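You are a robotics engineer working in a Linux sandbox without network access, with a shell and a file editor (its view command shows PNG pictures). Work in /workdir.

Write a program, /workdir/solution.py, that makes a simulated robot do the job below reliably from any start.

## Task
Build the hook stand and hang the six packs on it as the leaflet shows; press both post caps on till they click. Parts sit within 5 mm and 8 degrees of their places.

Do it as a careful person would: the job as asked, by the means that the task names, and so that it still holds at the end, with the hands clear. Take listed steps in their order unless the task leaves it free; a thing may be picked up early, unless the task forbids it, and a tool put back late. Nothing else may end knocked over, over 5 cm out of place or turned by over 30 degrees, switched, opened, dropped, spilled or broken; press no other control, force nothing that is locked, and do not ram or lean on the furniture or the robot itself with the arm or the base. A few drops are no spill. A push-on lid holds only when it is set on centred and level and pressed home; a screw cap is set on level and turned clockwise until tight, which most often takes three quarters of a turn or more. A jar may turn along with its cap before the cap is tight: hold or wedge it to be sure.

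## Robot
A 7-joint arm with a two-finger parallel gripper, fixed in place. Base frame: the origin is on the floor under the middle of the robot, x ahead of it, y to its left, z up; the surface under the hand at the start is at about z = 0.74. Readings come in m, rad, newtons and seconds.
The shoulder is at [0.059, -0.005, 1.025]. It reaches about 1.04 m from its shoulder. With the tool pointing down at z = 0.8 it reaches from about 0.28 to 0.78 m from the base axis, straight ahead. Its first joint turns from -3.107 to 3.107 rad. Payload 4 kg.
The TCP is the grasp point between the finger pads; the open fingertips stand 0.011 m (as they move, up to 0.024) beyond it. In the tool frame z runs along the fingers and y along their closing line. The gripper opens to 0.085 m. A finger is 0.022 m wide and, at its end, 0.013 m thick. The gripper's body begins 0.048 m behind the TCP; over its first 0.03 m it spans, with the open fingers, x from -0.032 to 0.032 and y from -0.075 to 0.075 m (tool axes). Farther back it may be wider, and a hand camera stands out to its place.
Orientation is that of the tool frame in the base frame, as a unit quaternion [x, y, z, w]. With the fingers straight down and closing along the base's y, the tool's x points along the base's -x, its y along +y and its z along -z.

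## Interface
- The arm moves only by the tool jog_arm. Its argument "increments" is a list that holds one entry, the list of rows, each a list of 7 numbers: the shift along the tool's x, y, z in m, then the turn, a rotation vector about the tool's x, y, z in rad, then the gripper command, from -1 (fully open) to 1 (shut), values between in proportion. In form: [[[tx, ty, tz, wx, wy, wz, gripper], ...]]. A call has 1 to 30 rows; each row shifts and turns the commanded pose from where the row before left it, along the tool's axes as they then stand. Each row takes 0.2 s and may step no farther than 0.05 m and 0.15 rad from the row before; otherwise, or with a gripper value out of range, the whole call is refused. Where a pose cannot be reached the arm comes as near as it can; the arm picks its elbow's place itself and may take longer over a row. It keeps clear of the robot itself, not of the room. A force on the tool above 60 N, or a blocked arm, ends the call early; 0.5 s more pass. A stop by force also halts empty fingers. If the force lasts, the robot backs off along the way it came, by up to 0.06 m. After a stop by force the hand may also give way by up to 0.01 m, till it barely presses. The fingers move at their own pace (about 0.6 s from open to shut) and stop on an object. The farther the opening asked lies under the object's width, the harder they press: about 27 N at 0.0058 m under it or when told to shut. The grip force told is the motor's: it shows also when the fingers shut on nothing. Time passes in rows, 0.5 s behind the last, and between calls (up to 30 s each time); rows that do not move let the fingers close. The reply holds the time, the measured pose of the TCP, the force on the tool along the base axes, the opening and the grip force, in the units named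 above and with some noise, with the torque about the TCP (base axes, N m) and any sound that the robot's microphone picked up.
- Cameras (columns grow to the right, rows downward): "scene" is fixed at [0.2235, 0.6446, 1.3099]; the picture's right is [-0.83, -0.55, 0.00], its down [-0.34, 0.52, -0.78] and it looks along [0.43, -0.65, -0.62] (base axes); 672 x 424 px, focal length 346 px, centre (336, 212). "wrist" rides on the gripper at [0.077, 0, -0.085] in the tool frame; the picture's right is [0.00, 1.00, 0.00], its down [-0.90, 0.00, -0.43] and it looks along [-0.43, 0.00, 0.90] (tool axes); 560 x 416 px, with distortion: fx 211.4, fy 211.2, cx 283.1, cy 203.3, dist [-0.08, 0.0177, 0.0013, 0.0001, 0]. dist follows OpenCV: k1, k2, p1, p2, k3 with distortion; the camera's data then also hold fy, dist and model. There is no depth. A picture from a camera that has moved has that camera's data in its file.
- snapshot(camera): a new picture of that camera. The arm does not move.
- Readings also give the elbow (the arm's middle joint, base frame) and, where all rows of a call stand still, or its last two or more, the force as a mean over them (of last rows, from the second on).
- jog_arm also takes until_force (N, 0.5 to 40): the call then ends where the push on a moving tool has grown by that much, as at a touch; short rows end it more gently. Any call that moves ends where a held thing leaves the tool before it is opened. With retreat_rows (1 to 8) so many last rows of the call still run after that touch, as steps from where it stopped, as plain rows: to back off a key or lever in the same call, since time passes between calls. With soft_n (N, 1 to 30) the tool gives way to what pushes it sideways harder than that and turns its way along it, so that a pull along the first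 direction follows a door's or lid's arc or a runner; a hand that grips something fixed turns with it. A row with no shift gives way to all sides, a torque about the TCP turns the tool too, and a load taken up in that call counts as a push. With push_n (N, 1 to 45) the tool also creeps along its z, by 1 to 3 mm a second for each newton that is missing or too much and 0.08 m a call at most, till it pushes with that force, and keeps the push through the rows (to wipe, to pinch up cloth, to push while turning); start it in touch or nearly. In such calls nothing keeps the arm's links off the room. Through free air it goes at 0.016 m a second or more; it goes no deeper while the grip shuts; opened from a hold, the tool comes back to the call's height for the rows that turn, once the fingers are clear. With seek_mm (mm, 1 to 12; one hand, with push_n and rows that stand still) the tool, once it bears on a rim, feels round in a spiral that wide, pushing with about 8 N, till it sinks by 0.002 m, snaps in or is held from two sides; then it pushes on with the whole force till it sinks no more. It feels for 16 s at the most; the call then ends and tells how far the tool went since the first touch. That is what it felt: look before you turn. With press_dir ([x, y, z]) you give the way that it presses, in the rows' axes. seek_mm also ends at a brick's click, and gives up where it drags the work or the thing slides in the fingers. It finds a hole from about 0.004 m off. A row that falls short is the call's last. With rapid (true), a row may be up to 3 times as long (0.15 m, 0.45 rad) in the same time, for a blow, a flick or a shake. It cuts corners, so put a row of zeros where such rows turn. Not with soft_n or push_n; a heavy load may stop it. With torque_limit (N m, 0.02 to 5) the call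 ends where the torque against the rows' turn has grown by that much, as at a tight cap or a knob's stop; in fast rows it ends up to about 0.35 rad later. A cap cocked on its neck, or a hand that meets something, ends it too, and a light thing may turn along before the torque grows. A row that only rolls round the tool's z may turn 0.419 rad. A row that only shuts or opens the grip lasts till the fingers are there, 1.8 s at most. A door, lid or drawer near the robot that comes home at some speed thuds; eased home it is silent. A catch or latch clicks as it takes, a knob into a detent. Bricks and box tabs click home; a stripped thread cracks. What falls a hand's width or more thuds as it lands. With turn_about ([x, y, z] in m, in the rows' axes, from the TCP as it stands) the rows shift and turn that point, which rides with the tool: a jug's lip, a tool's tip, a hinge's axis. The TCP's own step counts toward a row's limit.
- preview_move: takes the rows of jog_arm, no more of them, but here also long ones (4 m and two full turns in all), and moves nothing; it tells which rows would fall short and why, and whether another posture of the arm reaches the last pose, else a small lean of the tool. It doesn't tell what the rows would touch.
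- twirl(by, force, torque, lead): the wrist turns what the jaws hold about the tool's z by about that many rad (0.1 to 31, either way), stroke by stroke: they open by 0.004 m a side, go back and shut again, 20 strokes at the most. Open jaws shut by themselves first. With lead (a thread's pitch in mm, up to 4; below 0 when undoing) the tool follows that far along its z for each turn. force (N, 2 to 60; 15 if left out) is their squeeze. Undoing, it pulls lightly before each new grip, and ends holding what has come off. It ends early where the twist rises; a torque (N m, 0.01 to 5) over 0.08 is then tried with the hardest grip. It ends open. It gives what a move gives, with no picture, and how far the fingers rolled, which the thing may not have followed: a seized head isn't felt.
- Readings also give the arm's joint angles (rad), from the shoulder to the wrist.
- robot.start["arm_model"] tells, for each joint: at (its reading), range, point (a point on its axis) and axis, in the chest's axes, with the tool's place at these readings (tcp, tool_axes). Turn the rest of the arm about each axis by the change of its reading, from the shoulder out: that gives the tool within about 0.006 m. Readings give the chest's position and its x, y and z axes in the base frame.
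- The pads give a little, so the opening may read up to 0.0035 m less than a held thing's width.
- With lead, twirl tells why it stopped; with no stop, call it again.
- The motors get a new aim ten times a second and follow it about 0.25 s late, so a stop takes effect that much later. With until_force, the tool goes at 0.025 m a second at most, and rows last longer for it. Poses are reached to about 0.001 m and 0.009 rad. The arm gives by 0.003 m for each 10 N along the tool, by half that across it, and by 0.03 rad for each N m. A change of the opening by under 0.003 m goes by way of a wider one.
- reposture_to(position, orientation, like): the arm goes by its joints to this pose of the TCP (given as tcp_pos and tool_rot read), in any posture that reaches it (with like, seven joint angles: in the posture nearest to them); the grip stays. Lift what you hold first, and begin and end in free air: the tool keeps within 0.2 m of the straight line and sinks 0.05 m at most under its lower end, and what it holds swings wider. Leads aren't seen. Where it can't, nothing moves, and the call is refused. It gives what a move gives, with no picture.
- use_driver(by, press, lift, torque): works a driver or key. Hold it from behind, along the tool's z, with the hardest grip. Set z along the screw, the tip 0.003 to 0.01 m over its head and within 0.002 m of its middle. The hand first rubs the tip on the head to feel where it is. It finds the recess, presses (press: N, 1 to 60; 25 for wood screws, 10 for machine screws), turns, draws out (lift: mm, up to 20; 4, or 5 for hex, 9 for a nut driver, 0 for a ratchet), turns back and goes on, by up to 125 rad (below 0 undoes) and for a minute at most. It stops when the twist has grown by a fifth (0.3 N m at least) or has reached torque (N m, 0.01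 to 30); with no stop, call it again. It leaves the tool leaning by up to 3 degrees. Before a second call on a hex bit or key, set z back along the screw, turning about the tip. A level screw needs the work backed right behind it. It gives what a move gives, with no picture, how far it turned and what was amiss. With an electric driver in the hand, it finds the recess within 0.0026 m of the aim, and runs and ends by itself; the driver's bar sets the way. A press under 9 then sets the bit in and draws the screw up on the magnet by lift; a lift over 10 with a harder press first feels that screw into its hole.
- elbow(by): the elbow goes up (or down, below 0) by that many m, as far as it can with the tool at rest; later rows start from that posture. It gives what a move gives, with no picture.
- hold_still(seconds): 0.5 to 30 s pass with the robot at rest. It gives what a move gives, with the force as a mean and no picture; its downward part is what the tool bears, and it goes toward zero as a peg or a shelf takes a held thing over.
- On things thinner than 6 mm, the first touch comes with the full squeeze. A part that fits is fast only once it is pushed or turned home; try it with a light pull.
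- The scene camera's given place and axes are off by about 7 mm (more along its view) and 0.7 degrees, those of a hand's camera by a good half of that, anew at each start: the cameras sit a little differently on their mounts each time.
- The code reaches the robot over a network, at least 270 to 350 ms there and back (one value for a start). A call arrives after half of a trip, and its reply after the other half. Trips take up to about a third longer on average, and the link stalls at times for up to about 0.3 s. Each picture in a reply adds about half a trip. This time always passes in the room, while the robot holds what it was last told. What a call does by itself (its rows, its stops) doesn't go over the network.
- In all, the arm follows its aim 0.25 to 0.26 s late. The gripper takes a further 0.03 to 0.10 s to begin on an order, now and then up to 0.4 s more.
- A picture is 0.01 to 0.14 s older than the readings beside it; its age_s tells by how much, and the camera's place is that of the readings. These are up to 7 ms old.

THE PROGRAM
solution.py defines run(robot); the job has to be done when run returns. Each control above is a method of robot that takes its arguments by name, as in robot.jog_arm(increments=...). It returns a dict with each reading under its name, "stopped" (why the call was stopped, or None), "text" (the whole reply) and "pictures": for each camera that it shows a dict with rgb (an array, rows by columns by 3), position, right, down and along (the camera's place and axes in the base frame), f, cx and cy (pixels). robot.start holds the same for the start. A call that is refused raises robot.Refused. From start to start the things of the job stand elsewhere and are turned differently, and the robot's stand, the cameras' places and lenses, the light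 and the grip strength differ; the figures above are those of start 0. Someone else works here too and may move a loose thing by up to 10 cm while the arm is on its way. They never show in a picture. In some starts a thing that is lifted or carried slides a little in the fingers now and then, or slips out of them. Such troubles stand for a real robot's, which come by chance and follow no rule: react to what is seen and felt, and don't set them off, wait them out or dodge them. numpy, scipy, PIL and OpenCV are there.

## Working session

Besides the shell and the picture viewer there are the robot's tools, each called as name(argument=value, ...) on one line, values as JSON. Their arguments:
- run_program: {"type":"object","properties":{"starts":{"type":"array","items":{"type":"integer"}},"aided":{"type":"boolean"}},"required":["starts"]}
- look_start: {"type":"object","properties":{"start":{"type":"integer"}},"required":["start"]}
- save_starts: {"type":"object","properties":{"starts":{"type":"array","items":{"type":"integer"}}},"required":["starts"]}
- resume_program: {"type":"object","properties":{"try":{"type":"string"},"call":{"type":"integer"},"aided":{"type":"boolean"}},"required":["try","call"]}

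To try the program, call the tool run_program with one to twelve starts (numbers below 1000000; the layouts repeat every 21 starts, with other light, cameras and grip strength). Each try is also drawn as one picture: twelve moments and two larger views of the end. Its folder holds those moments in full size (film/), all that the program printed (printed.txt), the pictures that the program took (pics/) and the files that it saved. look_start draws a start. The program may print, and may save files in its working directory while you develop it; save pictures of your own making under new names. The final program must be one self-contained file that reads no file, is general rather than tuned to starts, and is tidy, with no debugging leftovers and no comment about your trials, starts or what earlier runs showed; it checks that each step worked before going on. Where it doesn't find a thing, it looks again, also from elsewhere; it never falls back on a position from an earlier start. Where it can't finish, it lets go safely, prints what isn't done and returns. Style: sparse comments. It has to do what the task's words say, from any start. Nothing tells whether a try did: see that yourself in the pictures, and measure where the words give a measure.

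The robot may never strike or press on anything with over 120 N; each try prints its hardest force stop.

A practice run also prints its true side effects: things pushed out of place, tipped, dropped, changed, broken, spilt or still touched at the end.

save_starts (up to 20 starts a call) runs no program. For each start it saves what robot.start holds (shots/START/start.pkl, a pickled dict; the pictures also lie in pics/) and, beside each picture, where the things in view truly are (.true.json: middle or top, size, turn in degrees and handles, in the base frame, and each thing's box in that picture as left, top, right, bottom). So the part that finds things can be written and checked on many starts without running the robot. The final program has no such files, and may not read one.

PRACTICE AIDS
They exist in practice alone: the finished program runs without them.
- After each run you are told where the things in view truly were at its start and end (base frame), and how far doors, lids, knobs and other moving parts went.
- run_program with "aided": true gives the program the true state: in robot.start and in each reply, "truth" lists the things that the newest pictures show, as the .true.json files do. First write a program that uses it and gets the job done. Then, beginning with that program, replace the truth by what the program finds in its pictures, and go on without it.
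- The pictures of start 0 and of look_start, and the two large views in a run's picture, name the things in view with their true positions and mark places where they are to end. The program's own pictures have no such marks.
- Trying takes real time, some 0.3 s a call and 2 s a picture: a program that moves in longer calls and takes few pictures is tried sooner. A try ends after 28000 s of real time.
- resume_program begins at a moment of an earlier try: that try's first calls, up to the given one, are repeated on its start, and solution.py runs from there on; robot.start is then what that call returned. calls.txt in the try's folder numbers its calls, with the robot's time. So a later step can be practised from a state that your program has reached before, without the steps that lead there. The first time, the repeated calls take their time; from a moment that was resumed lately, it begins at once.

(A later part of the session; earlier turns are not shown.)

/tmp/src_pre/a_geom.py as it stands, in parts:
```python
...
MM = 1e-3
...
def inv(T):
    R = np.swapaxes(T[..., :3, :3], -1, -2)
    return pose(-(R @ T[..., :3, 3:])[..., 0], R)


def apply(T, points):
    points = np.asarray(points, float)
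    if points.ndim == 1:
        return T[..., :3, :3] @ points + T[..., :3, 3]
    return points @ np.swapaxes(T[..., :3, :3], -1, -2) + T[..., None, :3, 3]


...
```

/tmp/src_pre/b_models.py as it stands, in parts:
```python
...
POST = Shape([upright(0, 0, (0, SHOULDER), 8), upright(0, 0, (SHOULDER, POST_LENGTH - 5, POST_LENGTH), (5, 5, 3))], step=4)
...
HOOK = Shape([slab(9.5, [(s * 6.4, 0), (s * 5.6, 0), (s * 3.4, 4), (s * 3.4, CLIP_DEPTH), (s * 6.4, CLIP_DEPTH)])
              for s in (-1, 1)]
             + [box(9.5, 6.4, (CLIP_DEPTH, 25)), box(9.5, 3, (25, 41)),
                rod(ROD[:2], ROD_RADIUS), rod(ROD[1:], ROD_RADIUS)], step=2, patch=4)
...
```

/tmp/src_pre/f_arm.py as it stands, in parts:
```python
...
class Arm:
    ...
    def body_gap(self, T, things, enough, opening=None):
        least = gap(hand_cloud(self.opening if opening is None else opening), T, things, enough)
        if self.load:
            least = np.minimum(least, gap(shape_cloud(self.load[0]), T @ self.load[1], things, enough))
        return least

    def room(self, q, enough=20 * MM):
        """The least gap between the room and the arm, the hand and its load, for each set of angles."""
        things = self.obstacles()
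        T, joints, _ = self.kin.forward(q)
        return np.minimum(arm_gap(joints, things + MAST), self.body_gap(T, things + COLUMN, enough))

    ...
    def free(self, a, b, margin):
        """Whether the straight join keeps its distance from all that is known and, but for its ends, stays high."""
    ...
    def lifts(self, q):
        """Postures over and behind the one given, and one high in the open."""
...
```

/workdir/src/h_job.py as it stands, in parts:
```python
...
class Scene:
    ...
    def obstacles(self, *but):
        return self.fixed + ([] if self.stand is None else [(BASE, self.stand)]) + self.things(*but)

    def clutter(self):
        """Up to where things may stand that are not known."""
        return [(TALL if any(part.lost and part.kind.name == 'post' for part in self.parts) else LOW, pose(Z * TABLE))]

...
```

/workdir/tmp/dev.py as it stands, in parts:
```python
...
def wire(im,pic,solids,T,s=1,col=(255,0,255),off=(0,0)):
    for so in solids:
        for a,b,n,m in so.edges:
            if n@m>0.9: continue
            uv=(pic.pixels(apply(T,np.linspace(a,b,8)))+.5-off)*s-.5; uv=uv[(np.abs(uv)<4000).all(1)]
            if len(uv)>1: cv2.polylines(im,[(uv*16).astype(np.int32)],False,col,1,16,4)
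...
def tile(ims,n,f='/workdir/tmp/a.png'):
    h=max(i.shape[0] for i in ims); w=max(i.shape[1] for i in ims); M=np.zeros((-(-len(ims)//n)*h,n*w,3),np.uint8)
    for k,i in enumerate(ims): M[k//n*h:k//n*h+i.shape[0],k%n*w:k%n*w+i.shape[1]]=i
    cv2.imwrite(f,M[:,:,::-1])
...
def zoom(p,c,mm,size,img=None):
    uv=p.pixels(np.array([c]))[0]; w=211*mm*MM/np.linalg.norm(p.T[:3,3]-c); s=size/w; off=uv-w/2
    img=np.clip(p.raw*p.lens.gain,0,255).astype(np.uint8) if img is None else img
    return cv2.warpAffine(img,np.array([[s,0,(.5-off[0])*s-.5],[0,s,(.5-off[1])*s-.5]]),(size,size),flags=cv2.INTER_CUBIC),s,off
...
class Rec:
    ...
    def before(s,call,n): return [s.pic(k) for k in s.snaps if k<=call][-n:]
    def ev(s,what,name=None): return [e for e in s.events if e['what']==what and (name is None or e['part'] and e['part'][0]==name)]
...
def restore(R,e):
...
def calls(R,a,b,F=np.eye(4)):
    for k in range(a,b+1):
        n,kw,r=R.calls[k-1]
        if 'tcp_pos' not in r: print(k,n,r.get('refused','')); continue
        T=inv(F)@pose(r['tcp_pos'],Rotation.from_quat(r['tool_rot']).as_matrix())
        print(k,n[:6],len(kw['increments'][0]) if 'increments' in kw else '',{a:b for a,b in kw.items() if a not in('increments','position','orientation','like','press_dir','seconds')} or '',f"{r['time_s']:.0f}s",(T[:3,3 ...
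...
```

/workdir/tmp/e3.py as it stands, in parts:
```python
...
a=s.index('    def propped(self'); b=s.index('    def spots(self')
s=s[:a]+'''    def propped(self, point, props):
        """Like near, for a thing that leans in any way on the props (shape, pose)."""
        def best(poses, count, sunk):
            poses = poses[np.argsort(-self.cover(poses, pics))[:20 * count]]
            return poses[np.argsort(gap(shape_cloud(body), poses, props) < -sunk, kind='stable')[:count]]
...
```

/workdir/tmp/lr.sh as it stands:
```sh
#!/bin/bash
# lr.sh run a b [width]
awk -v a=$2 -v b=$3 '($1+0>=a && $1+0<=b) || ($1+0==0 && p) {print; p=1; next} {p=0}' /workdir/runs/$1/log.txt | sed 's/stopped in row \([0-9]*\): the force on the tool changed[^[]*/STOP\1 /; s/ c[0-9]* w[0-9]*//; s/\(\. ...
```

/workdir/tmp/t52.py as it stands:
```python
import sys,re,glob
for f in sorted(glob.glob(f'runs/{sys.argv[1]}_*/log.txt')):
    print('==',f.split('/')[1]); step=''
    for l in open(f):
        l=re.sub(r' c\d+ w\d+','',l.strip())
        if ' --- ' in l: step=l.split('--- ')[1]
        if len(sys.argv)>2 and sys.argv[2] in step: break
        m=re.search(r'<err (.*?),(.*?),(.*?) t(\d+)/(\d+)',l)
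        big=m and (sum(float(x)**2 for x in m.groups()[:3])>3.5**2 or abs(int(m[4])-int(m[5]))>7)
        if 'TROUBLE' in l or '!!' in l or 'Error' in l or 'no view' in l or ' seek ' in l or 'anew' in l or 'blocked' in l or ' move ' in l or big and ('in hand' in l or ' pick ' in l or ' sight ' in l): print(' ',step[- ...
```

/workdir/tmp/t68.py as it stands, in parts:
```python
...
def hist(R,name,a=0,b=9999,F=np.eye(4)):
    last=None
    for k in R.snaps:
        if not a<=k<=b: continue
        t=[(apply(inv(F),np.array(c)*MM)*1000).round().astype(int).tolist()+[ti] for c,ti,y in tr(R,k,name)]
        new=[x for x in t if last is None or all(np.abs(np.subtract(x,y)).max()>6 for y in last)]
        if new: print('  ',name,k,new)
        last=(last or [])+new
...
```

```bash
cd /workdir && cat tmp/t68.py; python3 tmp/t52.py 017 2>&1 | cut -c1-150 | tail -n +77 | head -70
```

```text
exec(open('tmp/dev.py').read())
def hist(R,name,a=0,b=9999,F=np.eye(4)):
    last=None
    for k in R.snaps:
        if not a<=k<=b: continue
        t=[(apply(inv(F),np.array(c)*MM)*1000).round().astype(int).tolist()+[ti] for c,ti,y in tr(R,k,name)]
        new=[x for x in t if last is None or all(np.abs(np.subtract(x,y)).max()>6 for y in last)]
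        if new: print('  ',name,k,new)
        last=(last or [])+new
if __name__=='__main__':
  for n in (123,119,109,118):
    R=Rec(f'016_start{n}'); e=R.ev('survey')[0]; print(n); hist(R,'post',57,420,e['tray']); hist(R,'base',0,420,e['tray'])
  otched bar | 148 353s TROUBLE the part left the fingers None
  a hook | 376 855s TROUBLE the fingers did not get hold of the part None
  a hook | 432 984s in hand 0.48 0.70 [1.6 0.1 4.4 -1.4 2.0 0.6]  <err -2.4,-0.6,-2.6 t0/9>
   blue pack | 464 1045s in hand 0.36 0.51 [17.9 0.0 6.0 -0.1 -487.0 0.1]  <err 7.7,0.7,43.5 t28/0>
   blue pack | 468 1055s in hand 0.70 0.70 [-0.2 -0.0 -0.0 0.1 5.2 -0.2]  <err -13.1,1.0,43.7 t0/27>
   blue pack | 485 1088s sight blue 0.00 1.17 4.98 [1.6 -0.0 0.0 22.4 -22.7 -80.8]  <err 31.4,-1.4,109.3 t2/90>
   blue pack | 496 1117s sight blue 0.00 1.06 3.47 [3.5 -0.4 -0.1 -8.1 -50.4 -32.5]  <err 32.5,-2.0,109.0 t3/90>
   blue pack | 704 1574s in hand 0.54 0.96 [-2.6 -0.0 4.6 0.2 28.0 -0.3]  <err -0.3,0.7,-5.0 t1/1>
== 017_start117
  a post cap | 182 423s TROUBLE the fingers did not get hold of the part None
  a post cap | 213 495s TROUBLE the part left the fingers None
  green pack | 520 1159s in hand 0.61 0.72 [-2.5 0.0 3.4 -0.5 9.8 0.2]  <err -0.7,0.0,-3.8 t1/0>
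  green pack | 550 1227s move green True
  green pack | 618 1372s in hand 0.65 0.71 [-2.8 0.0 2.7 -0.4 11.1 -0.2]  <err -1.2,0.3,-3.4 t1/0>
  green pack | 647 1437s move green True
  green pack | 839 1825s in hand 0.63 0.71 [-2.7 0.0 3.2 -0.3 9.9 -0.1]  <err -1.0,-0.1,-3.6 t1/0>
  eader sign | 874 1890s TROUBLE the part left the fingers None
== 017_start118
  a post | 71 172s TROUBLE the part left the fingers None
  a hook | 307 673s pick hook 22 0.62 [1.2 22.1] [0.2 0.0 0.2 4.4 -113.4 10.9]  <err 2.6,-0.0,4.1 t75/90>
  a hook | 318 697s in hand 0.56 0.56 [0.1 -0.0 0.1 -0.1 2.4 0.3]  <err 1.1,-5.0,-0.8 t0/16>
  a hook | 334 727s sight hook 0.11 6.70 3.61 [-3.8 -0.5 0.2 -1.6 5.0 -62.8]  <err 1.3,0.3,-3.3 t3/19>
  a hook | 341 742s move hook True
  a hook | 409 880s blocked hook inf green
  a hook | 417 901s move green False
  a hook | 488 1042s in hand 0.48 0.48 [0.0 0.0 10.1 -0.2 0.1 -0.7]  <err -0.8,-0.0,3.5 t4/4>
   blue pack | 653 1407s in hand 0.06 0.06 [-41.5 0.0 50.0 -0.0 -0.0 0.0]  <err -5.6,6.7,-32.3 t0/0>
   blue pack | 654 1410s TROUBLE the part left the fingers None
  range pack | 784 1703s !! reposture_to thud the held thing left the tool; the commanded pose is now the measured one
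  range pack | 784 1703s TROUBLE the part left the fingers the held thing left the tool; the commanded pose is now the measured one
== 017_start120
  a hook | 319 709s TROUBLE the part cannot be put there as it is held None
  a hook | 362 818s !! reposture_to thud the held thing left the tool; the commanded pose is now the measured one
  a hook | 362 818s TROUBLE the part left the fingers the held thing left the tool; the commanded pose is now the measured one
  green pack | 600 1396s in hand 0.67 0.73 [-2.2 0.0 3.4 -0.2 7.2 0.1]  <err -0.1,0.0,-3.7 t0/1>
  range pack | 675 1575s !! reposture_to thud the held thing left the tool; the commanded pose is now the measured one
  range pack | 675 1575s TROUBLE the part left the fingers the held thing left the tool; the commanded pose is now the measured one
  range pack | 765 1773s in hand 0.56 0.64 [-2.3 0.0 3.4 0.1 -7.1 -0.3]  <err 2.7,0.3,-3.1 t0/0>
== 017_start121
  range pack | 444 1055s move green False
  range pack | 486 1166s TROUBLE the part left the fingers None
  green pack | 583 1400s in hand 0.58 0.66 [-3.0 -0.0 3.6 0.0 4.2 0.1]  <err -2.0,-0.1,-3.8 t0/0>
  eader sign | 786 1849s TROUBLE the part left the fingers None
== 017_start124
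  otched bar | 253 578s in hand 0.50 0.50 [-0.0 -0.0 0.0 1.3 0.6 -2.6]  <err 1.2,-0.2,4.4 t0/0>
  otched bar | 256 602s seek None 3.84 [-2.1 -4.7 6.7] False
  a hook | 362 818s TROUBLE the part left the fingers None
  a hook | 398 891s move hook False
  a hook | 402 902s pick hook 6 0.42 [0.5 40.5] [0.2 -0.1 1.2 69.4 -10.0 -1.7]  <err 32.4,-17.3,14.3 t12/90>
  a hook | 408 912s TROUBLE the fingers did not get hold of the part None
  a hook | 432 972s move hook False
  a hook | 569 1270s pick hook 78 0.57 [0.3 1.5] [0.0 -0.6 0.2 11.0 8.9 -10.8]  <err 0.3,-1.4,0.8 t101/91>
  green pack | 749 1686s in hand 0.77 0.83 [-2.3 0.0 3.3 -0.1 11.5 0.1]  <err 0.1,0.2,-3.7 t1/0>
  range pack | 822 1845s !! reposture_to thud the held thing left the tool; the commanded pose is now the measured one
  range pack | 822 1845s TROUBLE the part left the fingers the held thing left the tool; the commanded pose is now the measured one
  eader sign | 965 2164s !! reposture_to thud the held thing left the tool; the commanded pose is now the measured one
  eader sign | 965 2164s TROUBLE the part left the fingers the held thing left the tool; the commanded pose is now the measured one
== 017_start125
  a post cap | 185 413s TROUBLE the part left the fingers None
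  a post cap | 275 608s stand anew 0.90 [-0.1 -0.3 -0.0 -0.0 0.0 -1.6]
  a hook | 318 713s TROUBLE the part left the fingers None
  a hook | 394 927s pick hook 63 0.64 [0.4 10.0] [-0.5 -0.1 0.2 3.2 27.0 -4.5]  <err 2.7,1.1,2.0 t89/91>
  eader sign | 772 1739s TROUBLE the part left the fingers None
  eader sign | 863 1956s seek None -0.48 [-2.5 -6.0 8.0] False
```

```bash
cd /workdir && cat > tmp/t80.py <<'E'
exec(open('tmp/t68.py').read())
R=Rec('017_start112')
e=[e for e in R.ev('TROUBLE') if e['call']==220][0]
j=restore(R,e); a=j.arm
print([(p.kind.name,None if p.T is None else (apply(inv(j.tray),p.centre)*1000).round(),p.lost, p is j.held) for p in j.parts if p.kind.name in('post','sign','bar')])
print('room',a.room(a.q[None]), a.q)
for sh,T in j.obstacles():
    g=a.body_gap(a.T[None],[(sh,T)],.03)[0]
    if g<.03: print(g, (apply(inv(j.tray),apply(T,sh.centre))*1000).round())
print('clutter',a.body_gap(a.T[None],j.clutter(),.001))
for q in a.lifts(a.q): print(q, a.room(q[None]), [a.free(a.q,q,m*MM) for m in (25,10,4)])
calls(R,214,227,j.tray)
hist(R,'post',57,1250,j.tray)
E
export OMP_NUM_THREADS=1 OPENBLAS_NUM_THREADS=1; python3 tmp/t80.py; tmp/lr.sh 017_start112 354 1250 110 | grep -v "neighbour\|candidate\|inspect" | head -90
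```

```text
123
   post 57 [[41, -654, 104, 0], [121, -654, 104, 0]]
   post 84 [[82, -165, 105, 0]]
   post 147 [[130, -131, 108, 19]]
   post 150 [[133, -139, 108, 19]]
   post 154 [[89, -135, 105, 0]]
   post 198 [[-260, 10, 98, 10]]
   base 4 [[36, -291, 23, 0]]
   base 147 [[70, -264, 41, 16]]
   base 154 [[58, -265, 23, 0]]
   base 198 [[-212, -122, 21, 8]]
119
   post 60 [[53, -654, 105, 0], [133, -653, 105, 0]]
   post 78 [[131, -396, 105, 0]]
   post 138 [[5, -505, 105, 0], [106, -713, 104, 0]]
   post 234 [[-1, -591, 105, 0], [114, -791, 104, 6]]
   post 293 [[111, -803, 104, 7]]
   post 420 [[108, -851, 104, 7]]
   base 4 [[20, -322, 23, 0]]
   base 138 [[-44, -380, 23, 0]]
   base 234 [[-30, -461, 23, 0]]
109
   post 59 [[50, -660, 104, 0], [130, -660, 104, 0]]
   post 128 [[84, -175, 105, 0]]
   post 221 [[187, -285, 105, 4], [109, -707, 104, 0]]
   post 226 [[197, -294, 105, 0], [105, -715, 104, 0]]
   post 278 [[154, -44, 105, 0]]
   post 284 [[162, -52, 105, 0]]
   base 4 [[44, -303, 23, 0]]
   base 221 [[90, -375, 24, 1]]
   base 226 [[96, -382, 23, 0]]
   base 278 [[153, -178, 23, 0]]
   base 284 [[157, -186, 23, 0]]
118
   post 57 [[48, -656, 104, 0], [128, -656, 104, 0]]
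   post 73 [[213, -503, 7, 90]]
   post 107 [[106, -168, 139, 0]]
   post 137 [[19, -40, 119, 0]]
   post 145 [[18, -40, 105, 0]]
   post 202 [[0, 77, 16, 90]]
   post 229 [[10, 84, 16, 90]]
   base 4 [[70, -297, 23, 0]]
[('post', array([ 120., -655.,  104.]), False, True), ('post', array([ 120., -655.,  104.]), False, False), ('sign', array([   0., -588.,   62.]), False, False), ('bar', array([   0., -522.,   23.]), False, False)]
room [-0.006] [-1.332  0.787  0.028  1.002 -0.019  1.358  0.374]
0.019798946017265874 [   0. -593.   16.]
-0.007462629559318994 [ 120. -655.  104.]
clutter [-0.058]
[-1.332  0.765  0.03   0.883 -0.019  1.498  0.373] [-0.006] [False, False, False]
[-1.334  0.774  0.034  0.642 -0.023  1.73   0.373] [-0.003] [False, False, False]
[-1.342  0.589  0.025  1.113 -0.013  1.445  0.383] [0.02] [False, False, False]
[-1.349  0.472  0.027  1.053 -0.011  1.621  0.39 ] [0.02] [False, False, False]
[-1.367  0.277  0.027  1.153 -0.006  1.717  0.41 ] [0.02] [False, False, False]
[-1.332  0.766  0.03   0.882 -0.019  1.499  0.373] [-0.006] [False, False, False]
[-1.335  0.792  0.035  0.542 -0.025  1.813  0.372] [-0.003] [False, False, False]
[-1.249  0.1    0.     1.55   0.     1.15   0.374] [0.02] [False, False, False]
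214 snapshot 
215 jog_ar 1  548s [ 121.2 -652.6  201.9] z [ 0.    0.01 -1.  ] x [ 0.98 -0.2   0.  ] F [-0.7, -0.7, 0.0] op 37.6  
216 jog_ar 5 {'until_force': 5} 550s [ 119.6 -653.6  156.4] z [ 0.    0.01 -1.  ] x [ 0.98 -0.2   0.  ] F [0.1, -0.1, 0.3] op 37.6  
217 jog_ar 2  551s [ 120.6 -653.2  157.9] z [ 0. -0. -1.] x [ 0.98 -0.2   0.  ] F [-0.5, -0.3, 0.3] op 37.6  
218 jog_ar 2  553s [ 120.2 -654.2  156.7] z [-0.  0. -1.] x [ 0.98 -0.2  -0.  ] F [0.0, -0.2, -0.4] op 37.6  
219 jog_ar 1  554s [ 120.3 -654.3  157.1] z [-0.  0. -1.] x [ 0.98 -0.2  -0.  ] F [-0.2, 0.3, 0.8] op 15.6  
220 jog_ar 5 {'until_force': 15} 557s [ 121.  -653.5  202.9] z [-0.  0. -1.] x [ 0.98 -0.2  -0.  ] F [-0.4, 0.1, -1.3] op 15.6  
221 hold_s   561s [ 121.  -653.5  202.7] z [-0.  0. -1.] x [ 0.98 -0.2  -0.  ] F [-0.4, 0.4, -0.6] op 15.6  
222 hold_s   566s [ 121.  -653.5  202.7] z [-0.  0. -1.] x [ 0.98 -0.2  -0.  ] F [0.3, -0.9, 0.0] op 15.6  
223 hold_s   570s [ 121.  -653.5  202.7] z [-0.  0. -1.] x [ 0.98 -0.2  -0.  ] F [0.9, 0.2, -0.2] op 15.6  
224 jog_ar 30 {'until_force': 2} 573s [ 119.8 -654.   157. ] z [-0.    0.01 -1.  ] x [ 0.98 -0.2  -0.  ] F [0.4, -0.3, 1.0] op 15.6 stopped in row 11: the force on the tool 
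225 jog_ar 1  574s [ 119.8 -654.   156.9] z [-0.    0.01 -1.  ] x [ 0.98 -0.2  -0.  ] F [0.4, -0.1, 0.7] op 25.7  
226 jog_ar 3 {'until_force': 8} 576s [ 119.9 -654.3  182.2] z [-0.  0. -1.] x [ 0.98 -0.2  -0.  ] F [-0.6, 0.5, 0.0] op 25.7  
227 jog_ar 2  578s [ 119.6 -653.8  217.8] z [-0.    0.01 -1.  ] x [ 0.98 -0.2  -0.  ] F [-1.4, 0.2, -0.5] op 25.7  
   post 58 [[41, -653, 104, 0], [120, -653, 104, 0]]
   post 79 [[40, -653, 124, 0]]
   post 88 [[6, -633, 104, 0]]
   post 208 [[12, -695, 15, 90]]
   post 391 [[63, -159, 195, 0]]
   post 402 [[62, -160, 105, 0]]
   post 835 [[23, -704, 13, 96]]
   post 1229 [[79, -431, 199, 25]]
   post 1233 [[73, -415, 194, 1]]
   post 1245 [[73, -415, 104, 0]]
360 949s review 
360 949s --- a post 
376 981s plan post 3.28 0 False 76 0.13 
381 1006s pick post 0 0.63 [0.3 5.3] [-0.2 -0.3 0.1 -3.2 1.2 -1.8]  <err -2.0,-1.0,0.1 t0/0>
385 1013s grip None 16 15.90 30.60 [0.7 0.3 0.4] [-0.2 0.5 0.1 -2.5 -3.7 1.2] 
391 1028s in hand 0.69 0.69 [-0.0 0.0 -0.0 1.3 4.4 -0.0]  <err -1.9,-0.2,-0.4 t0/0>
391 1028s stand 0.86 0.38 [0.0 -0.3 0.0 -0.0 -0.0 -0.2] 
395 1038s in 0 True [-0.4 -0.1 0.9 2.4 7.4 -1.7] [1.2 0.2 -0.1] False 
408 1062s sight post 0.42 0.60 0.49 [0.5 -0.2 -0.1 3.9 -7.6 -0.0]  <err -1.2,-0.0,0.2 t0/0>
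408 1062s --- a post 
574 1514s plan post 5.04 54 False 74 0.07 
578 1526s pick post 54 0.50 [1.7 19.3] [0.5 -0.2 0.2 1.8 -6.8 22.3]  <err -188.7,-58.0,-90.1 t91/0>
583 1534s grip None 16 0.00 25.30 [0.0 -0.5 -0.4] [0.0 -0.1 -0.2 1.3 -5.3 -6.3] 
585 1537s TROUBLE the fingers did not get hold of the part None 
586 1538s review 
586 1538s --- a post 
816 2172s plan post 3.61 23 False 74 0.06 
820 2195s pick post 23 0.62 [0.6 4.7] [0.2 0.4 -0.1 0.6 -2.6 17.1]  <err -1.6,-0.9,-0.8 t90/90>
825 2204s grip None 16 15.60 30.60 [-0.4 0.4 0.3] [-0.7 0.6 0.1 0.6 -0.3 6.4] 
828 2210s STAGED post [20.4 -749.2 152.4] 
829 2215s TROUBLE the part left the fingers None 
992 2656s review 
992 2656s --- a post 
1182 3203s plan post 5.07 55 False 74 0.08 
1186 3226s pick post 55 0.72 [0.4 1.8] [0.3 -1.4 0.0 -9.8 -11.1 20.5]  <err -1.0,-0.9,-0.4 t95/96>
1189 3232s grip None 16 13.90 30.50 [-0.2 -0.1 1.0] [0.4 -0.3 -0.4 0.2 -1.9 0.6] 
1190 3234s !! jog_arm None stopped in row 2: the held thing left the tool; the commanded pose is now the measu
1190 3234s TROUBLE the part left the fingers stopped in row 2: the held thing left the tool; the commanded pos
1207 3275s review 
1207 3275s --- a post 
1214 3293s plan post 4.75 55 False 74 0.05 
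1219 3315s pick post 55 0.65 [0.7 6.1] [0.2 -0.5 0.0 -3.0 0.3 7.6]  <err -1.0,-0.8,0.2 t96/96>
1223 3322s grip None 16 15.80 30.90 [-0.9 -0.6 -0.9] [-0.0 0.2 -0.7 -1.1 -3.0 1.1] 
1229 3339s in hand 0.32 0.67 [9.0 0.2 7.1 -1.7 -444.9 1.4]  <err -1.8,-1.6,-0.3 t26/25>
1233 3344s in hand 0.81 0.81 [-0.0 0.0 -0.0 0.0 0.1 -0.3]  <err -1.2,-1.3,0.0 t0/1>
1233 3344s stand 0.85 0.72 [-0.1 -0.5 0.0 -0.0 -0.0 1.5] 
1235 3352s in 0 True [0.5 -0.1 0.5 -2.6 -0.5 3.1] [-0.4 0.0 0.5] False 
```

```bash
cd /workdir && tmp/lr.sh 017_start112 408 575 100 | grep -v "neighbour" | head -40;  tmp/lr.sh 017_start112 829 1183 100 | grep -v "neighbour" | awk '$3=="inspect" || $5>0.3' | head -50
```

```text
408 1062s sight post 0.42 0.60 0.49 [0.5 -0.2 -0.1 3.9 -7.6 -0.0]  <err -1.2,-0.0,0.2 t0/0>
408 1062s --- a post 
416 1082s inspect post 0.15 0.00  <err 104.0,-46.5,89.0 t0/90>
424 1097s inspect post 0.17 0.00 0.15 0.10  <err 106.0,-49.0,89.0 t0/90>
431 1110s candidate post 0.42 [0.1 -0.4 0.7]  <err 4.9,4.9,3.4 t95/90>
439 1132s inspect post 0.25 0.37 0.30 0.37  <err 22.6,35.1,-2.8 t87/90>
446 1152s candidate post 0.45 [0.1 -0.4 0.7]  <err -2.3,-0.2,-1.1 t91/90>
454 1176s inspect post 0.31 0.35 0.34 0.39  <err -2.0,0.1,0.5 t90/90>
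461 1195s candidate post 0.38 [0.0 -0.6 0.7]  <err 0.5,2.0,0.0 t89/90>
469 1221s inspect post 0.30 0.35 0.35 0.35  <err -2.4,-0.8,-1.2 t91/90>
476 1242s candidate post 0.43 [0.1 -0.4 0.7]  <err -2.2,-0.5,-0.9 t91/90>
483 1267s inspect post 0.34 0.37 0.36 0.39  <err -2.6,-0.6,-1.1 t91/90>
483 1267s candidate post 0.10 [0.1 -0.7 0.7]  <err -3.1,-141.0,-3.4 t90/90>
497 1305s candidate post 0.44 [0.1 -0.4 0.7]  <err -2.8,-1.6,-1.5 t91/90>
505 1331s inspect post 0.31 0.34 0.33 0.35  <err 0.2,-2.2,-0.7 t91/90>
512 1347s candidate post 0.40 [0.0 -0.6 0.7]  <err -2.8,-2.2,2.0 t87/90>
520 1372s inspect post 0.36 0.36 0.40 0.36  <err -2.4,-0.6,-1.4 t91/90>
520 1372s candidate post 0.27 [0.1 -0.4 0.7]  <err 43.3,108.6,95.6 t3/90>
527 1390s inspect post 0.21 0.37 0.22 0.33  <err -2.5,-1.0,-2.1 t91/90>
527 1390s candidate post 0.24 [0.1 -0.4 0.8]  <err 17.3,27.7,32.6 t118/90>
533 1404s inspect post 0.00 0.37 0.10 0.31  <err -2.6,-0.8,-1.6 t91/90>
540 1422s candidate post 0.19 [0.1 -0.5 0.7]  <err 45.1,94.6,78.7 t35/90>
546 1444s inspect post 0.00 0.32 0.11 0.39  <err 25.7,33.2,6.5 t84/90>
546 1444s candidate post 0.00 [0.1 -0.4 0.7]  <err 30.9,111.5,81.9 t0/90>
546 1444s candidate post 0.00 [0.1 -0.3 0.7]  <err 135.1,105.5,0.0 t90/90>
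552 1458s candidate post 0.23 [0.4 -0.1 0.7]  <err -50.0,20.2,-1.6 t0/0>
560 1473s inspect post 0.07 0.00 0.10 0.15  <err -1.1,-1.5,-1.7 t0/0>
560 1473s candidate post 0.13 [0.5 -0.1 0.9]  <err -36.8,17.1,-5.0 t147/0>
567 1495s candidate post 0.21 [0.4 -0.1 0.7]  <err -126.7,6.3,-89.9 t91/0>
574 1514s inspect post 0.03 0.38 0.21 0.43  <err -188.6,-58.4,-90.1 t90/0>
574 1514s plan post 5.04 54 False 74 0.07 
829 2215s TROUBLE the part left the fingers None 
838 2234s candidate post 0.43 [0.1 -0.4 0.7]  <err -2.0,-0.4,-0.6 t95/96>
845 2254s inspect post 0.37 0.42 0.41 0.41  <err -1.6,-0.8,-0.2 t96/96>
854 2278s candidate post 0.45 [0.1 -0.4 0.7]  <err -2.1,-0.9,0.0 t96/96>
862 2304s inspect post 0.38 0.40 0.40 0.38  <err -1.7,-1.0,-0.2 t95/96>
869 2320s candidate post 0.43 [0.1 -0.4 0.7]  <err -0.7,-1.4,-0.3 t95/96>
877 2346s inspect post 0.36 0.34 0.40 0.42  <err -1.6,-0.9,-0.4 t95/96>
885 2371s candidate post 0.48 [0.1 -0.4 0.7]  <err -1.9,-1.4,0.4 t96/96>
893 2397s inspect post 0.39 0.41 0.41 0.35  <err -1.4,-0.8,-0.0 t96/96>
900 2414s candidate post 0.43 [0.1 -0.4 0.7]  <err -1.6,-1.5,-0.2 t95/96>
908 2436s inspect post 0.36 0.37 0.39 0.37  <err -1.6,-0.6,0.3 t93/96>
915 2452s candidate post 0.45 [0.1 -0.4 0.7]  <err 0.0,0.9,1.3 t95/96>
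923 2474s inspect post 0.38 0.41 0.39 0.40  <err -1.6,-0.9,0.0 t96/96>
930 2490s candidate post 0.35 [0.5 -0.4 0.7]  <err 5.2,-286.6,1.4 t6/0>
936 2510s inspect post 0.28 0.27 0.26 0.08  <err 0.9,-282.5,-7.7 t6/0>
936 2510s candidate post 0.31 [0.5 -0.4 0.7]  <err 14.5,-272.8,2.4 t7/0>
942 2521s inspect post 0.34  <err 14.9,-272.2,-7.8 t7/0>
962 2569s inspect post 0.02 0.34 0.32 0.29  <err -187.5,-57.9,-90.7 t90/0>
978 2615s inspect post 0.13 0.24 0.24 0.09  <err 355.0,-16.1,80.9 t18/96>
992 2656s inspect post 0.21 0.39 0.24 0.44  <err -188.4,-58.2,-90.1 t91/0>
992 2656s --- a post 
999 2683s inspect post 0.00 0.11  <err -159.1,-24.7,-90.2 t90/0>
1006 2703s candidate post 0.44 [0.2 -0.3 0.7]  <err -179.9,-54.6,-82.6 t92/0>
1015 2726s inspect post 0.17 0.29 0.18 0.29  <err -130.1,4.0,-90.6 t90/0>
1025 2751s inspect post 0.17 0.27 0.21 0.06  <err 25.9,-238.7,-8.7 t13/0>
1040 2792s candidate post 0.35 [0.4 -0.1 0.7]  <err -146.3,-17.3,-81.0 t98/0>
1046 2814s inspect post 0.11 0.34 0.25 0.25  <err -189.4,-60.9,-90.8 t90/0>
1046 2814s candidate post 0.33 [0.2 -0.3 0.7]  <err -189.1,-61.3,-89.1 t91/0>
1055 2841s inspect post 0.12 0.18 0.28 0.22  <err -131.6,5.1,-89.8 t90/0>
1063 2866s inspect post 0.23 0.27 0.25 0.16  <err 8.6,-277.7,-8.0 t9/0>
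1077 2914s inspect post 0.21 0.30 0.33 0.27  <err -188.7,-58.4,-90.1 t90/0>
1084 2936s inspect post 0.15 0.00 0.14 0.08  <err -160.2,108.2,-9.8 t17/0>
1091 2954s inspect post 0.00 0.00 0.00 0.40  <err -124.7,13.5,-90.5 t90/0>
1098 2972s candidate post 0.51 [0.1 -0.4 0.7]  <err -0.2,-0.2,0.3 t95/96>
1106 2994s inspect post 0.37 0.36 0.40 0.41  <err -0.4,-0.7,0.3 t92/96>
1121 3040s inspect post 0.14 0.00 0.14 0.27  <err 49.5,75.3,88.8 t18/96>
1158 3133s candidate post 0.44 [0.1 -0.4 0.7]  <err -1.9,-1.5,1.0 t96/96>
1166 3160s inspect post 0.34 0.41 0.36 0.41  <err -1.3,-1.3,0.1 t95/96>
1174 3181s candidate post 0.50 [0.1 -0.4 0.7]  <err -1.9,-1.5,1.0 t96/96>
1182 3203s inspect post 0.45 0.44 0.44 0.47  <err -1.5,-0.6,0.3 t95/96>
1182 3203s plan post 5.07 55 False 74 0.08 
```

```bash
cd /workdir && cat > tmp/t81.py <<'E'
exec(open('tmp/t68.py').read())
R=Rec('017_start112')
ims=[]
for c in (574,454,845):
    e=[e for e in R.ev('inspect') if e['call']==c][0]
    T=e['part'][1]; print((apply(inv(e['tray']),apply(T,POST.centre))*1000).round())
    for p in R.before(c,2):
        im,s,off=zoom(p,apply(T,POST.centre),300,380); wire(im,p,POST.solids,T,s,off=off); ims.append(im)
tile(ims,3)
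E
export OMP_NUM_THREADS=1 OPENBLAS_NUM_THREADS=1; python3 tmp/t81.py
```

```text
123
   post 57 [[41, -654, 104, 0], [121, -654, 104, 0]]
   post 84 [[82, -165, 105, 0]]
   post 147 [[130, -131, 108, 19]]
   post 150 [[133, -139, 108, 19]]
   post 154 [[89, -135, 105, 0]]
   post 198 [[-260, 10, 98, 10]]
   base 4 [[36, -291, 23, 0]]
   base 147 [[70, -264, 41, 16]]
   base 154 [[58, -265, 23, 0]]
   base 198 [[-212, -122, 21, 8]]
119
   post 60 [[53, -654, 105, 0], [133, -653, 105, 0]]
   post 78 [[131, -396, 105, 0]]
   post 138 [[5, -505, 105, 0], [106, -713, 104, 0]]
   post 234 [[-1, -591, 105, 0], [114, -791, 104, 6]]
   post 293 [[111, -803, 104, 7]]
   post 420 [[108, -851, 104, 7]]
   base 4 [[20, -322, 23, 0]]
   base 138 [[-44, -380, 23, 0]]
   base 234 [[-30, -461, 23, 0]]
109
   post 59 [[50, -660, 104, 0], [130, -660, 104, 0]]
   post 128 [[84, -175, 105, 0]]
   post 221 [[187, -285, 105, 4], [109, -707, 104, 0]]
   post 226 [[197, -294, 105, 0], [105, -715, 104, 0]]
   post 278 [[154, -44, 105, 0]]
   post 284 [[162, -52, 105, 0]]
   base 4 [[44, -303, 23, 0]]
   base 221 [[90, -375, 24, 1]]
   base 226 [[96, -382, 23, 0]]
   base 278 [[153, -178, 23, 0]]
   base 284 [[157, -186, 23, 0]]
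118
   post 57 [[48, -656, 104, 0], [128, -656, 104, 0]]
   post 73 [[213, -503, 7, 90]]
   post 107 [[106, -168, 139, 0]]
   post 137 [[19, -40, 119, 0]]
   post 145 [[18, -40, 105, 0]]
   post 202 [[0, 77, 16, 90]]
   post 229 [[10, 84, 16, 90]]
   base 4 [[70, -297, 23, 0]]
[ -30. -334.   14.]
[  11. -696.   15.]
[  22. -706.   13.]
```

View /workdir/tmp/a.png

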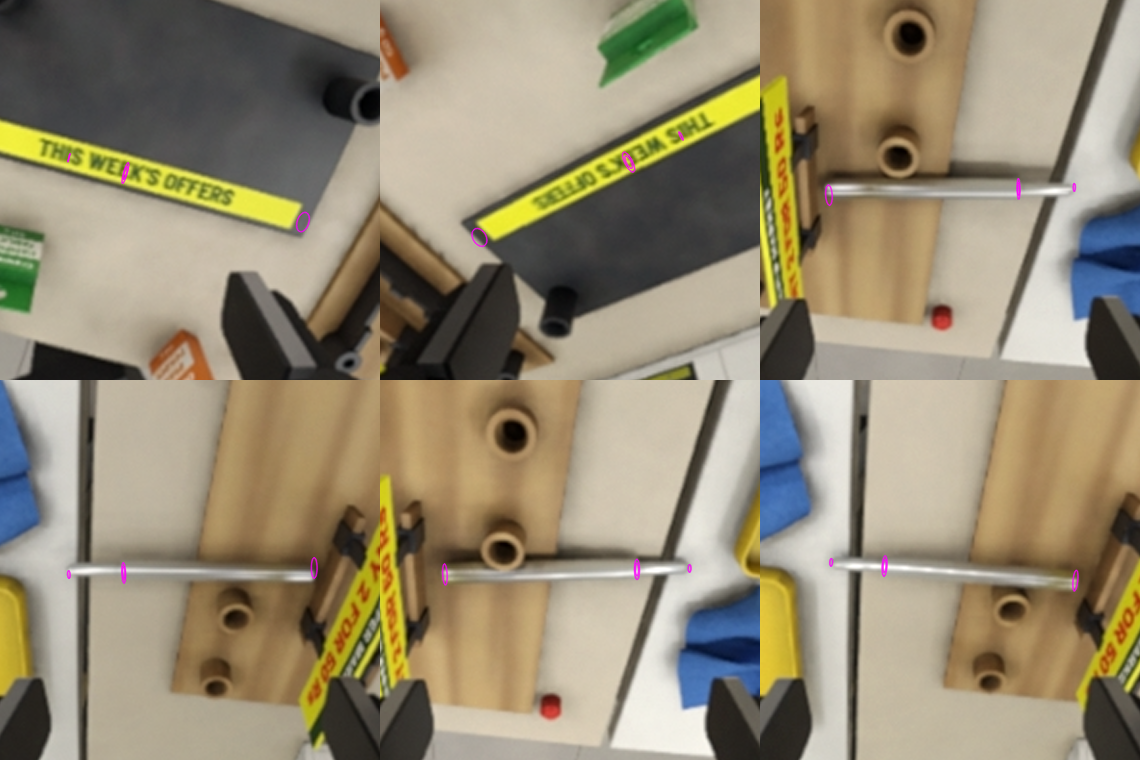

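```bash
cd /workdir && sed -i '/^if __name__/,$d' tmp/t68.py && sed -n '/^class Picture/,/^def balance/p' src/c_vision.py | head -120; tmp/lr.sh 017_start113 325 830 100 | awk '$3!="candidate" && $3!="neighbour"' | head -50
```

```text
class Picture:
    def __init__(self, data, lens, opening=85.0):
        self.raw, self.lens, self.opening = np.ascontiguousarray(data['rgb'], np.uint8), lens, opening
        self.given = pose(data['position'], axes_from(data['along'], np.array(data['right'])))
        self.focal = np.array([data['f'], data.get('fy', data['f'])])
        self.middle = np.array([data['cx'], data['cy']])
        self.dist = np.array(data.get('dist', np.zeros(5)), float)

    @property
    def T(self):
        return self.given @ self.lens.fix

    @property
    def tool(self):
        return self.given @ inv(MOUNT)

    def channels(self, blur):
        return cv2.split(cv2.GaussianBlur(self.raw * self.lens.gain, (0, 0), blur))

    @functools.lru_cache(12)
    def contrast(self, colour):
        rgb = self.raw * self.lens.gain
        return CONTRAST[colour](*cv2.split(rgb)) if colour else rgb

    @functools.lru_cache(120)
    def shows(self, colour):
        return np.uint8(255 * MATCH[colour](*self.channels(0.6)))

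    def match(self, *colours):
        return np.maximum.reduce([self.shows(colour) for colour in colours]) / np.float32(255)

    def chrome(self):
        """Bare metal mirrors the ceiling, so it shows as narrow streaks that are bluer than the bench."""
        r, g, b = self.channels(0.7)
        blue = (b + 8) / (0.6 * r + 0.4 * g + 8)
        width = int(np.clip(self.focal[0] * 0.011 / (self.T[2, 3] - TABLE), 4, 20)) * 2 + 1
        around, dim = (cv2.morphologyEx(v, cv2.MORPH_OPEN, np.ones((width, width), np.uint8)) for v in (blue, g))
        on_bench = soft(blue - around, 0.03 + 0.3 * np.maximum(0.86 - around, 0), 0.04) * soft(blue, 0.72, 0.1)
        return np.maximum(on_bench * soft(g, 95, 30), soft(g / (dim + 10), 1.45, 0.3) * soft(blue, 0.92, 0.06) * soft(g, 85, 30))

    def evidence(self, colour):
        """From 1 where a pixel has the colour to -1 where it has not; 0 where something may stand in front."""
        match = self.chrome() if colour == 'chrome' else self.match(colour)
        own = colour.split()[0]
        if own != colour:
            width = int(np.clip(self.focal[0] * 0.012 / (self.T[2, 3] - TABLE - 0.03), 3, 30)) * 2 + 1
            match = np.maximum(cv2.morphologyEx(match, cv2.MORPH_CLOSE, np.ones((width, width), np.uint8)), 0.4 * self.match('paper'))
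        front = self.match(*[c for c in VIVID + ('dark',) * (own in ('wood', 'paper')) if c != own])
        front = cv2.dilate(front, np.ones((3, 3))) * (1 - match * (colour in VIVID))
        return (2 * match - 1) * self.clear * (1 - front)

    def pixels(self, points):
        T = self.T
        return self.project(*np.moveaxis((points - T[:3, 3]) @ T[:3, :3], -1, 0))

    def project(self, x, y, z):
        scale = 1 / np.maximum(z, 1e-3)
        x, y = x * scale, y * scale
        rr = np.minimum(x * x + y * y, 9)
        k1, k2, p1, p2, k3, fx, fy, cx, cy = np.r_[self.dist, self.focal, self.middle].tolist()
        gain = 1 + rr * (k1 + rr * (k2 + rr * k3)) + 2 * (p1 * y + p2 * x)
        uv = np.stack([(x * gain + p2 * rr) * fx + cx, (y * gain + p1 * rr) * fy + cy], -1)
        uv[rr >= 9] = -1e4
        return uv

    def rays(self, uv):
        flat = cv2.undistortPointsIter((np.reshape(uv, (-1, 1, 2)) - self.middle) / self.focal, np.eye(3), self.dist,
                                       None, None, (3, 20, 1e-8))[:, 0]
        return unit(np.c_[flat, np.ones(len(flat))])

    @staticmethod
    def sample(image, uv, outside=0.0):
        flat = uv.reshape(-1, 2).astype(np.float32)
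        grid = np.resize(flat, (-(-len(flat) // 1024), 1024, 2))
        out = cv2.remap(image, grid, None, cv2.INTER_LINEAR, borderValue=(outside,) * 3)
        return out.reshape((-1,) + image.shape[2:])[:len(flat)].reshape(uv.shape[:-1] + image.shape[2:])

    @property
    def clear(self):
        """1 where the hand does not hide the room."""
        key = round(self.opening / 2) * 2
        if key not in self.lens.hidden:
            h, w = self.raw.shape[:2]
            uv = np.mgrid[:h // 4, :w // 4][::-1].reshape(2, -1).T * 4 + 1.5
            eye = MOUNT @ self.lens.fix
            free = ~bulk(*hand_shape(key).solids[:12]).blocks(eye[:3, 3], apply(eye, self.rays(uv)), 2.5 * MM)
            self.lens.hidden[key] = cv2.resize(free.reshape(h // 4, w // 4).astype(np.float32), (w, h))
        return self.lens.hidden[key]

    def in_frame(self, uv, border=3):
        h, w = self.raw.shape[:2]
        return (uv[..., 0] > border) & (uv[..., 0] < w - 1 - border) & (uv[..., 1] > border) & (uv[..., 1] < h - 1 - border)

    def hides(self, points, others=()):
        eye = self.T[:3, 3]
        hidden = self.sample(self.clear, self.pixels(points)) < 0.999 if len(points) else np.zeros(0, bool)
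        if hidden.any():
            back = inv(self.tool)
            hidden[hidden] = hand_shape(self.opening).blocks(apply(back, eye + 0.01 * self.T[:3, 2]), apply(back, points[hidden]), 1 * MM, 0)
        rays = unit(points - eye)
        for shape, T in others:
            to = apply(T, shape.centre) - eye
            near = to @ to - (rays @ to) ** 2 < (shape.radius + 2 * MM) ** 2
            if near.any():
                back = inv(T)
                hidden[near] |= shape.blocks(apply(back, eye), apply(back, points[near]), 1 * MM, 3 * MM)
        return hidden


# ---------------------------------------------------------------- fitting shapes to pictures

def edge_profiles(shape, colour, T, pic, steps, others):
    """The shape's visible edge points, how each shifts across its edge in the picture as it moves, and
    how strong an edge the picture has at the given pixel offsets from it."""
    colour = colour if colour in CONTRAST else None
    eye = apply(inv(T), pic.T[:3, 3])
    sight = shape.edge - eye
    front_a, front_b = (shape.side_a * sight).sum(1) < 0, (shape.side_b * sight).sum(1) < 0
    rim = (front_a != front_b) & ~shape.mark
    crease = front_a & front_b & shape.sharp & ~shape.mark & (colour is None)
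326 719s pick hook 10 0.52 [1.4 44.7] [0.4 0.1 -0.3 -0.8 -11.2 -9.8]  <err 0.6,0.4,0.2 t6/4>
329 725s grip None 12.80 12.90 34.70 [0.3 -1.1 0.0] [-0.1 1.1 -0.6 2.3 0.9 -0.0] 
332 730s in hand 0.25 0.53 [8.1 0.0 19.5 -0.3 36.1 -0.9]  <err 1.0,0.8,-0.1 t5/4>
335 738s !! reposture_to thud the held thing left the tool; the commanded pose is now the measured o
335 738s TROUBLE the part left the fingers the held thing left the tool; the commanded pose is now t
356 783s inspect hook 0.00 0.02 0.02 0.22  <err -27.1,-0.6,37.5 t81/4>
368 809s inspect hook 0.00 0.51 0.27 0.50  <err 0.7,-0.6,-0.1 t3/4>
368 809s review 
378 833s lean 0.67 [-0.1 39.5 172.0] 
378 833s sight hook 0.65 0.91 0.20 [-0.9 -0.6 -0.1 -1.2 0.0 3.3]  <err 1.0,-0.3,-0.5 t3/3>
386 848s lean 0.63 [-0.0 38.9 172.0] 
386 848s sight hook 0.44 0.82 0.49 [-0.7 -0.2 -0.3 6.2 0.4 5.9]  <err 0.6,-1.1,-1.2 t3/3>
386 848s site hook 0.34 inf 
396 866s inspect hook 0.34 0.36  <err 1.0,-0.3,-1.2 t5/4>
396 866s move hook False 
396 866s blocked hook inf None 
396 866s TROUBLE there is no room for the hand None 
397 870s review 
406 896s lean 0.65 [-0.1 39.8 172.0] 
406 896s sight hook 0.65 1.13 0.09 [-0.6 -0.9 -0.1 -1.3 -0.8 0.2]  <err 0.9,-0.4,-0.5 t3/3>
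413 908s lean 0.65 [-0.3 39.2 171.9] 
413 908s sight hook 0.41 0.69 1.08 [-1.0 -0.4 -0.1 6.5 -1.4 17.6]  <err 0.8,-1.1,-1.0 t3/3>
413 908s site hook 0.38 inf 
423 929s inspect hook 0.37 0.38  <err 0.9,-0.3,-1.7 t4/4>
423 929s move hook False 
423 929s blocked hook inf None 
423 929s TROUBLE there is no room for the hand None 
424 933s review 
433 959s lean 0.68 [-0.3 39.3 171.9] 
433 959s sight hook 0.62 0.76 0.24 [-0.7 -0.5 -0.1 -1.8 -0.2 3.8]  <err 0.8,-0.4,-0.5 t3/3>
440 970s lean 0.68 [-0.1 39.5 171.9] 
440 970s sight hook 0.55 1.10 0.21 [-1.0 -0.5 -0.4 -3.3 -1.3 0.5]  <err 0.8,-0.4,-0.7 t3/3>
440 970s site hook 0.41 inf 
450 992s inspect hook 0.34 0.34  <err 0.9,-0.3,-1.5 t4/4>
467 1034s inspect hook 0.00 0.00 0.00 0.20  <err -51.3,-62.7,-116.8 t84/3>
476 1058s inspect hook 0.44 0.51 0.39 0.36  <err 0.7,-0.3,-1.7 t4/4>
485 1082s inspect hook 0.00 0.00 0.00 0.30  <err -56.4,33.6,2.1 t11/4>
501 1128s inspect hook 0.00 0.00 0.09 0.00  <err -153.3,-20.9,-140.2 t143/3>
509 1152s inspect hook 0.00 0.00 0.00 0.08  <err -123.1,-58.1,-123.0 t77/3>
516 1174s inspect hook 0.00 0.00 0.00 0.04  <err -156.6,19.0,-128.8 t56/3>
529 1212s inspect hook 0.00 0.00 0.00 0.12  <err -218.5,-83.0,124.5 t112/3>
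537 1234s inspect hook 0.00 0.00 0.00 0.11  <err 273.4,-40.6,-9.7 t126/3>
545 1256s inspect hook 0.00 0.00 0.00 0.37  <err 155.6,-40.8,55.2 t120/3>
562 1316s inspect hook 0.00 0.03 0.00 0.03  <err -94.7,119.3,6.8 t12/4>
570 1338s inspect hook 0.00 0.02 0.14 0.27  <err -28.8,13.7,34.4 t94/4>
579 1367s inspect hook 0.00 0.00 0.02 0.01  <err -33.1,-13.3,-12.6 t85/4>
595 1407s inspect hook 0.37 0.38 0.37 0.32  <err 1.0,-0.2,-1.0 t5/4>
604 1435s inspect hook 0.00 0.00 0.00 0.01  <err -46.2,-60.5,-116.5 t114/3>
614 1464s inspect hook 0.00 0.00 0.21 0.28  <err -32.4,13.7,35.1 t99/4>
637 1551s inspect hook 0.00 0.09 0.00 0.15  <err -37.9,-4.6,36.7 t83/4>
```

```bash
cd /workdir && cat > tmp/t81.py <<'E'
exec(open('tmp/t68.py').read())
R=Rec('017_start113')
ims=[]
for c in (396,476,545):
    e=[e for e in R.ev('inspect') if e['call']==c][0]
    T=e['part'][1]; S=inv(e['stand'])@T; print((S[:3,3]*1000).round(), S[:3,:3].round(2).tolist())
    for p in R.before(c,2):
        im,s,off=zoom(p,apply(T,HOOK.centre),260,380); wire(im,p,HOOK.solids,T,s,off=off); ims.append(im)
tile(ims,3)
print(e['stand'])
hist(R,'hook',300,1800,e['stand'])
E
export OMP_NUM_THREADS=1 OPENBLAS_NUM_THREADS=1; python3 tmp/t81.py; sed -n '/^def hand_shape/,/^$/p' src/b_models.py; grep -n "^HOOK\|^ROD\|^BASE\|^POST\|^STRIP" -A2 src/b_models.py | head -40
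```

```text
[93. 26.  8.] [[0.98, 0.2, -0.04], [-0.2, 0.98, -0.08], [0.02, 0.08, 1.0]]
[93. 25.  7.] [[0.98, 0.2, -0.03], [-0.2, 0.98, -0.07], [0.02, 0.07, 1.0]]
[ 85. 148. 273.] [[-0.04, -0.61, -0.79], [-0.8, 0.5, -0.34], [0.6, 0.62, -0.51]]
[[ 0.396  0.918  0.001  0.441]
 [-0.918  0.396  0.001  0.121]
 [ 0.    -0.001  1.     0.74 ]
 [ 0.     0.     0.     1.   ]]
   hook 308 [[-262, 277, 25, 4], [-2, -9, 178, 3], [-81, -10, 178, 3]]
   hook 332 [[-266, 270, 51, 4]]
   hook 341 [[82, -23, 26, 4]]
112:POST_X, POST_Y, PLATE, SOCKET_TOP = 128, 40, 6, 46
113:POST_Z, BAR_Z, CAP_Z, CLIP_Z, PACK_Z = 8, 157, 191, 159, 79
114:POST_LENGTH, SHOULDER = 194, 150
115-NOTCH_FLOOR, CLIP_DEPTH = 24, 22
116-HOLE_Z, HOLE_RADIUS, ROD_RADIUS = 83, 7, 2.5
117:ROD = np.array([[0, -6.4, 8], [0, -88.4, 8], [0, -100.5, 15]])
118-
119:BASE = Shape([box(150, 75, (0, PLATE))] + [upright(s * POST_X, POST_Y, (PLATE, SOCKET_TOP), 15) for s in (-1, 1)],
120-             step=5, patch=0)
121:STRIP = Shape([box(135, (-69, -47), (PLATE - 0.1, PLATE))], step=5, patch=8)
122:POST = Shape([upright(0, 0, (0, SHOULDER), 8), upright(0, 0, (SHOULDER, POST_LENGTH - 5, POST_LENGTH), (5, 5, 3))], step=4)
123-BAR = Shape([box(117, 3, (0, NOTCH_FLOOR))] + [upright(s * POST_X, 0, (0, 30), 11.5) for s in (-1, 1)]
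124-            + [Solid([(x, y, z) for y in (-3, 3) for x, z in
--
128:HOOK = Shape([slab(9.5, [(s * 6.4, 0), (s * 5.6, 0), (s * 3.4, 4), (s * 3.4, CLIP_DEPTH), (s * 6.4, CLIP_DEPTH)])
129-              for s in (-1, 1)]
130-             + [box(9.5, 6.4, (CLIP_DEPTH, 25)), box(9.5, 3, (25, 41)),
```

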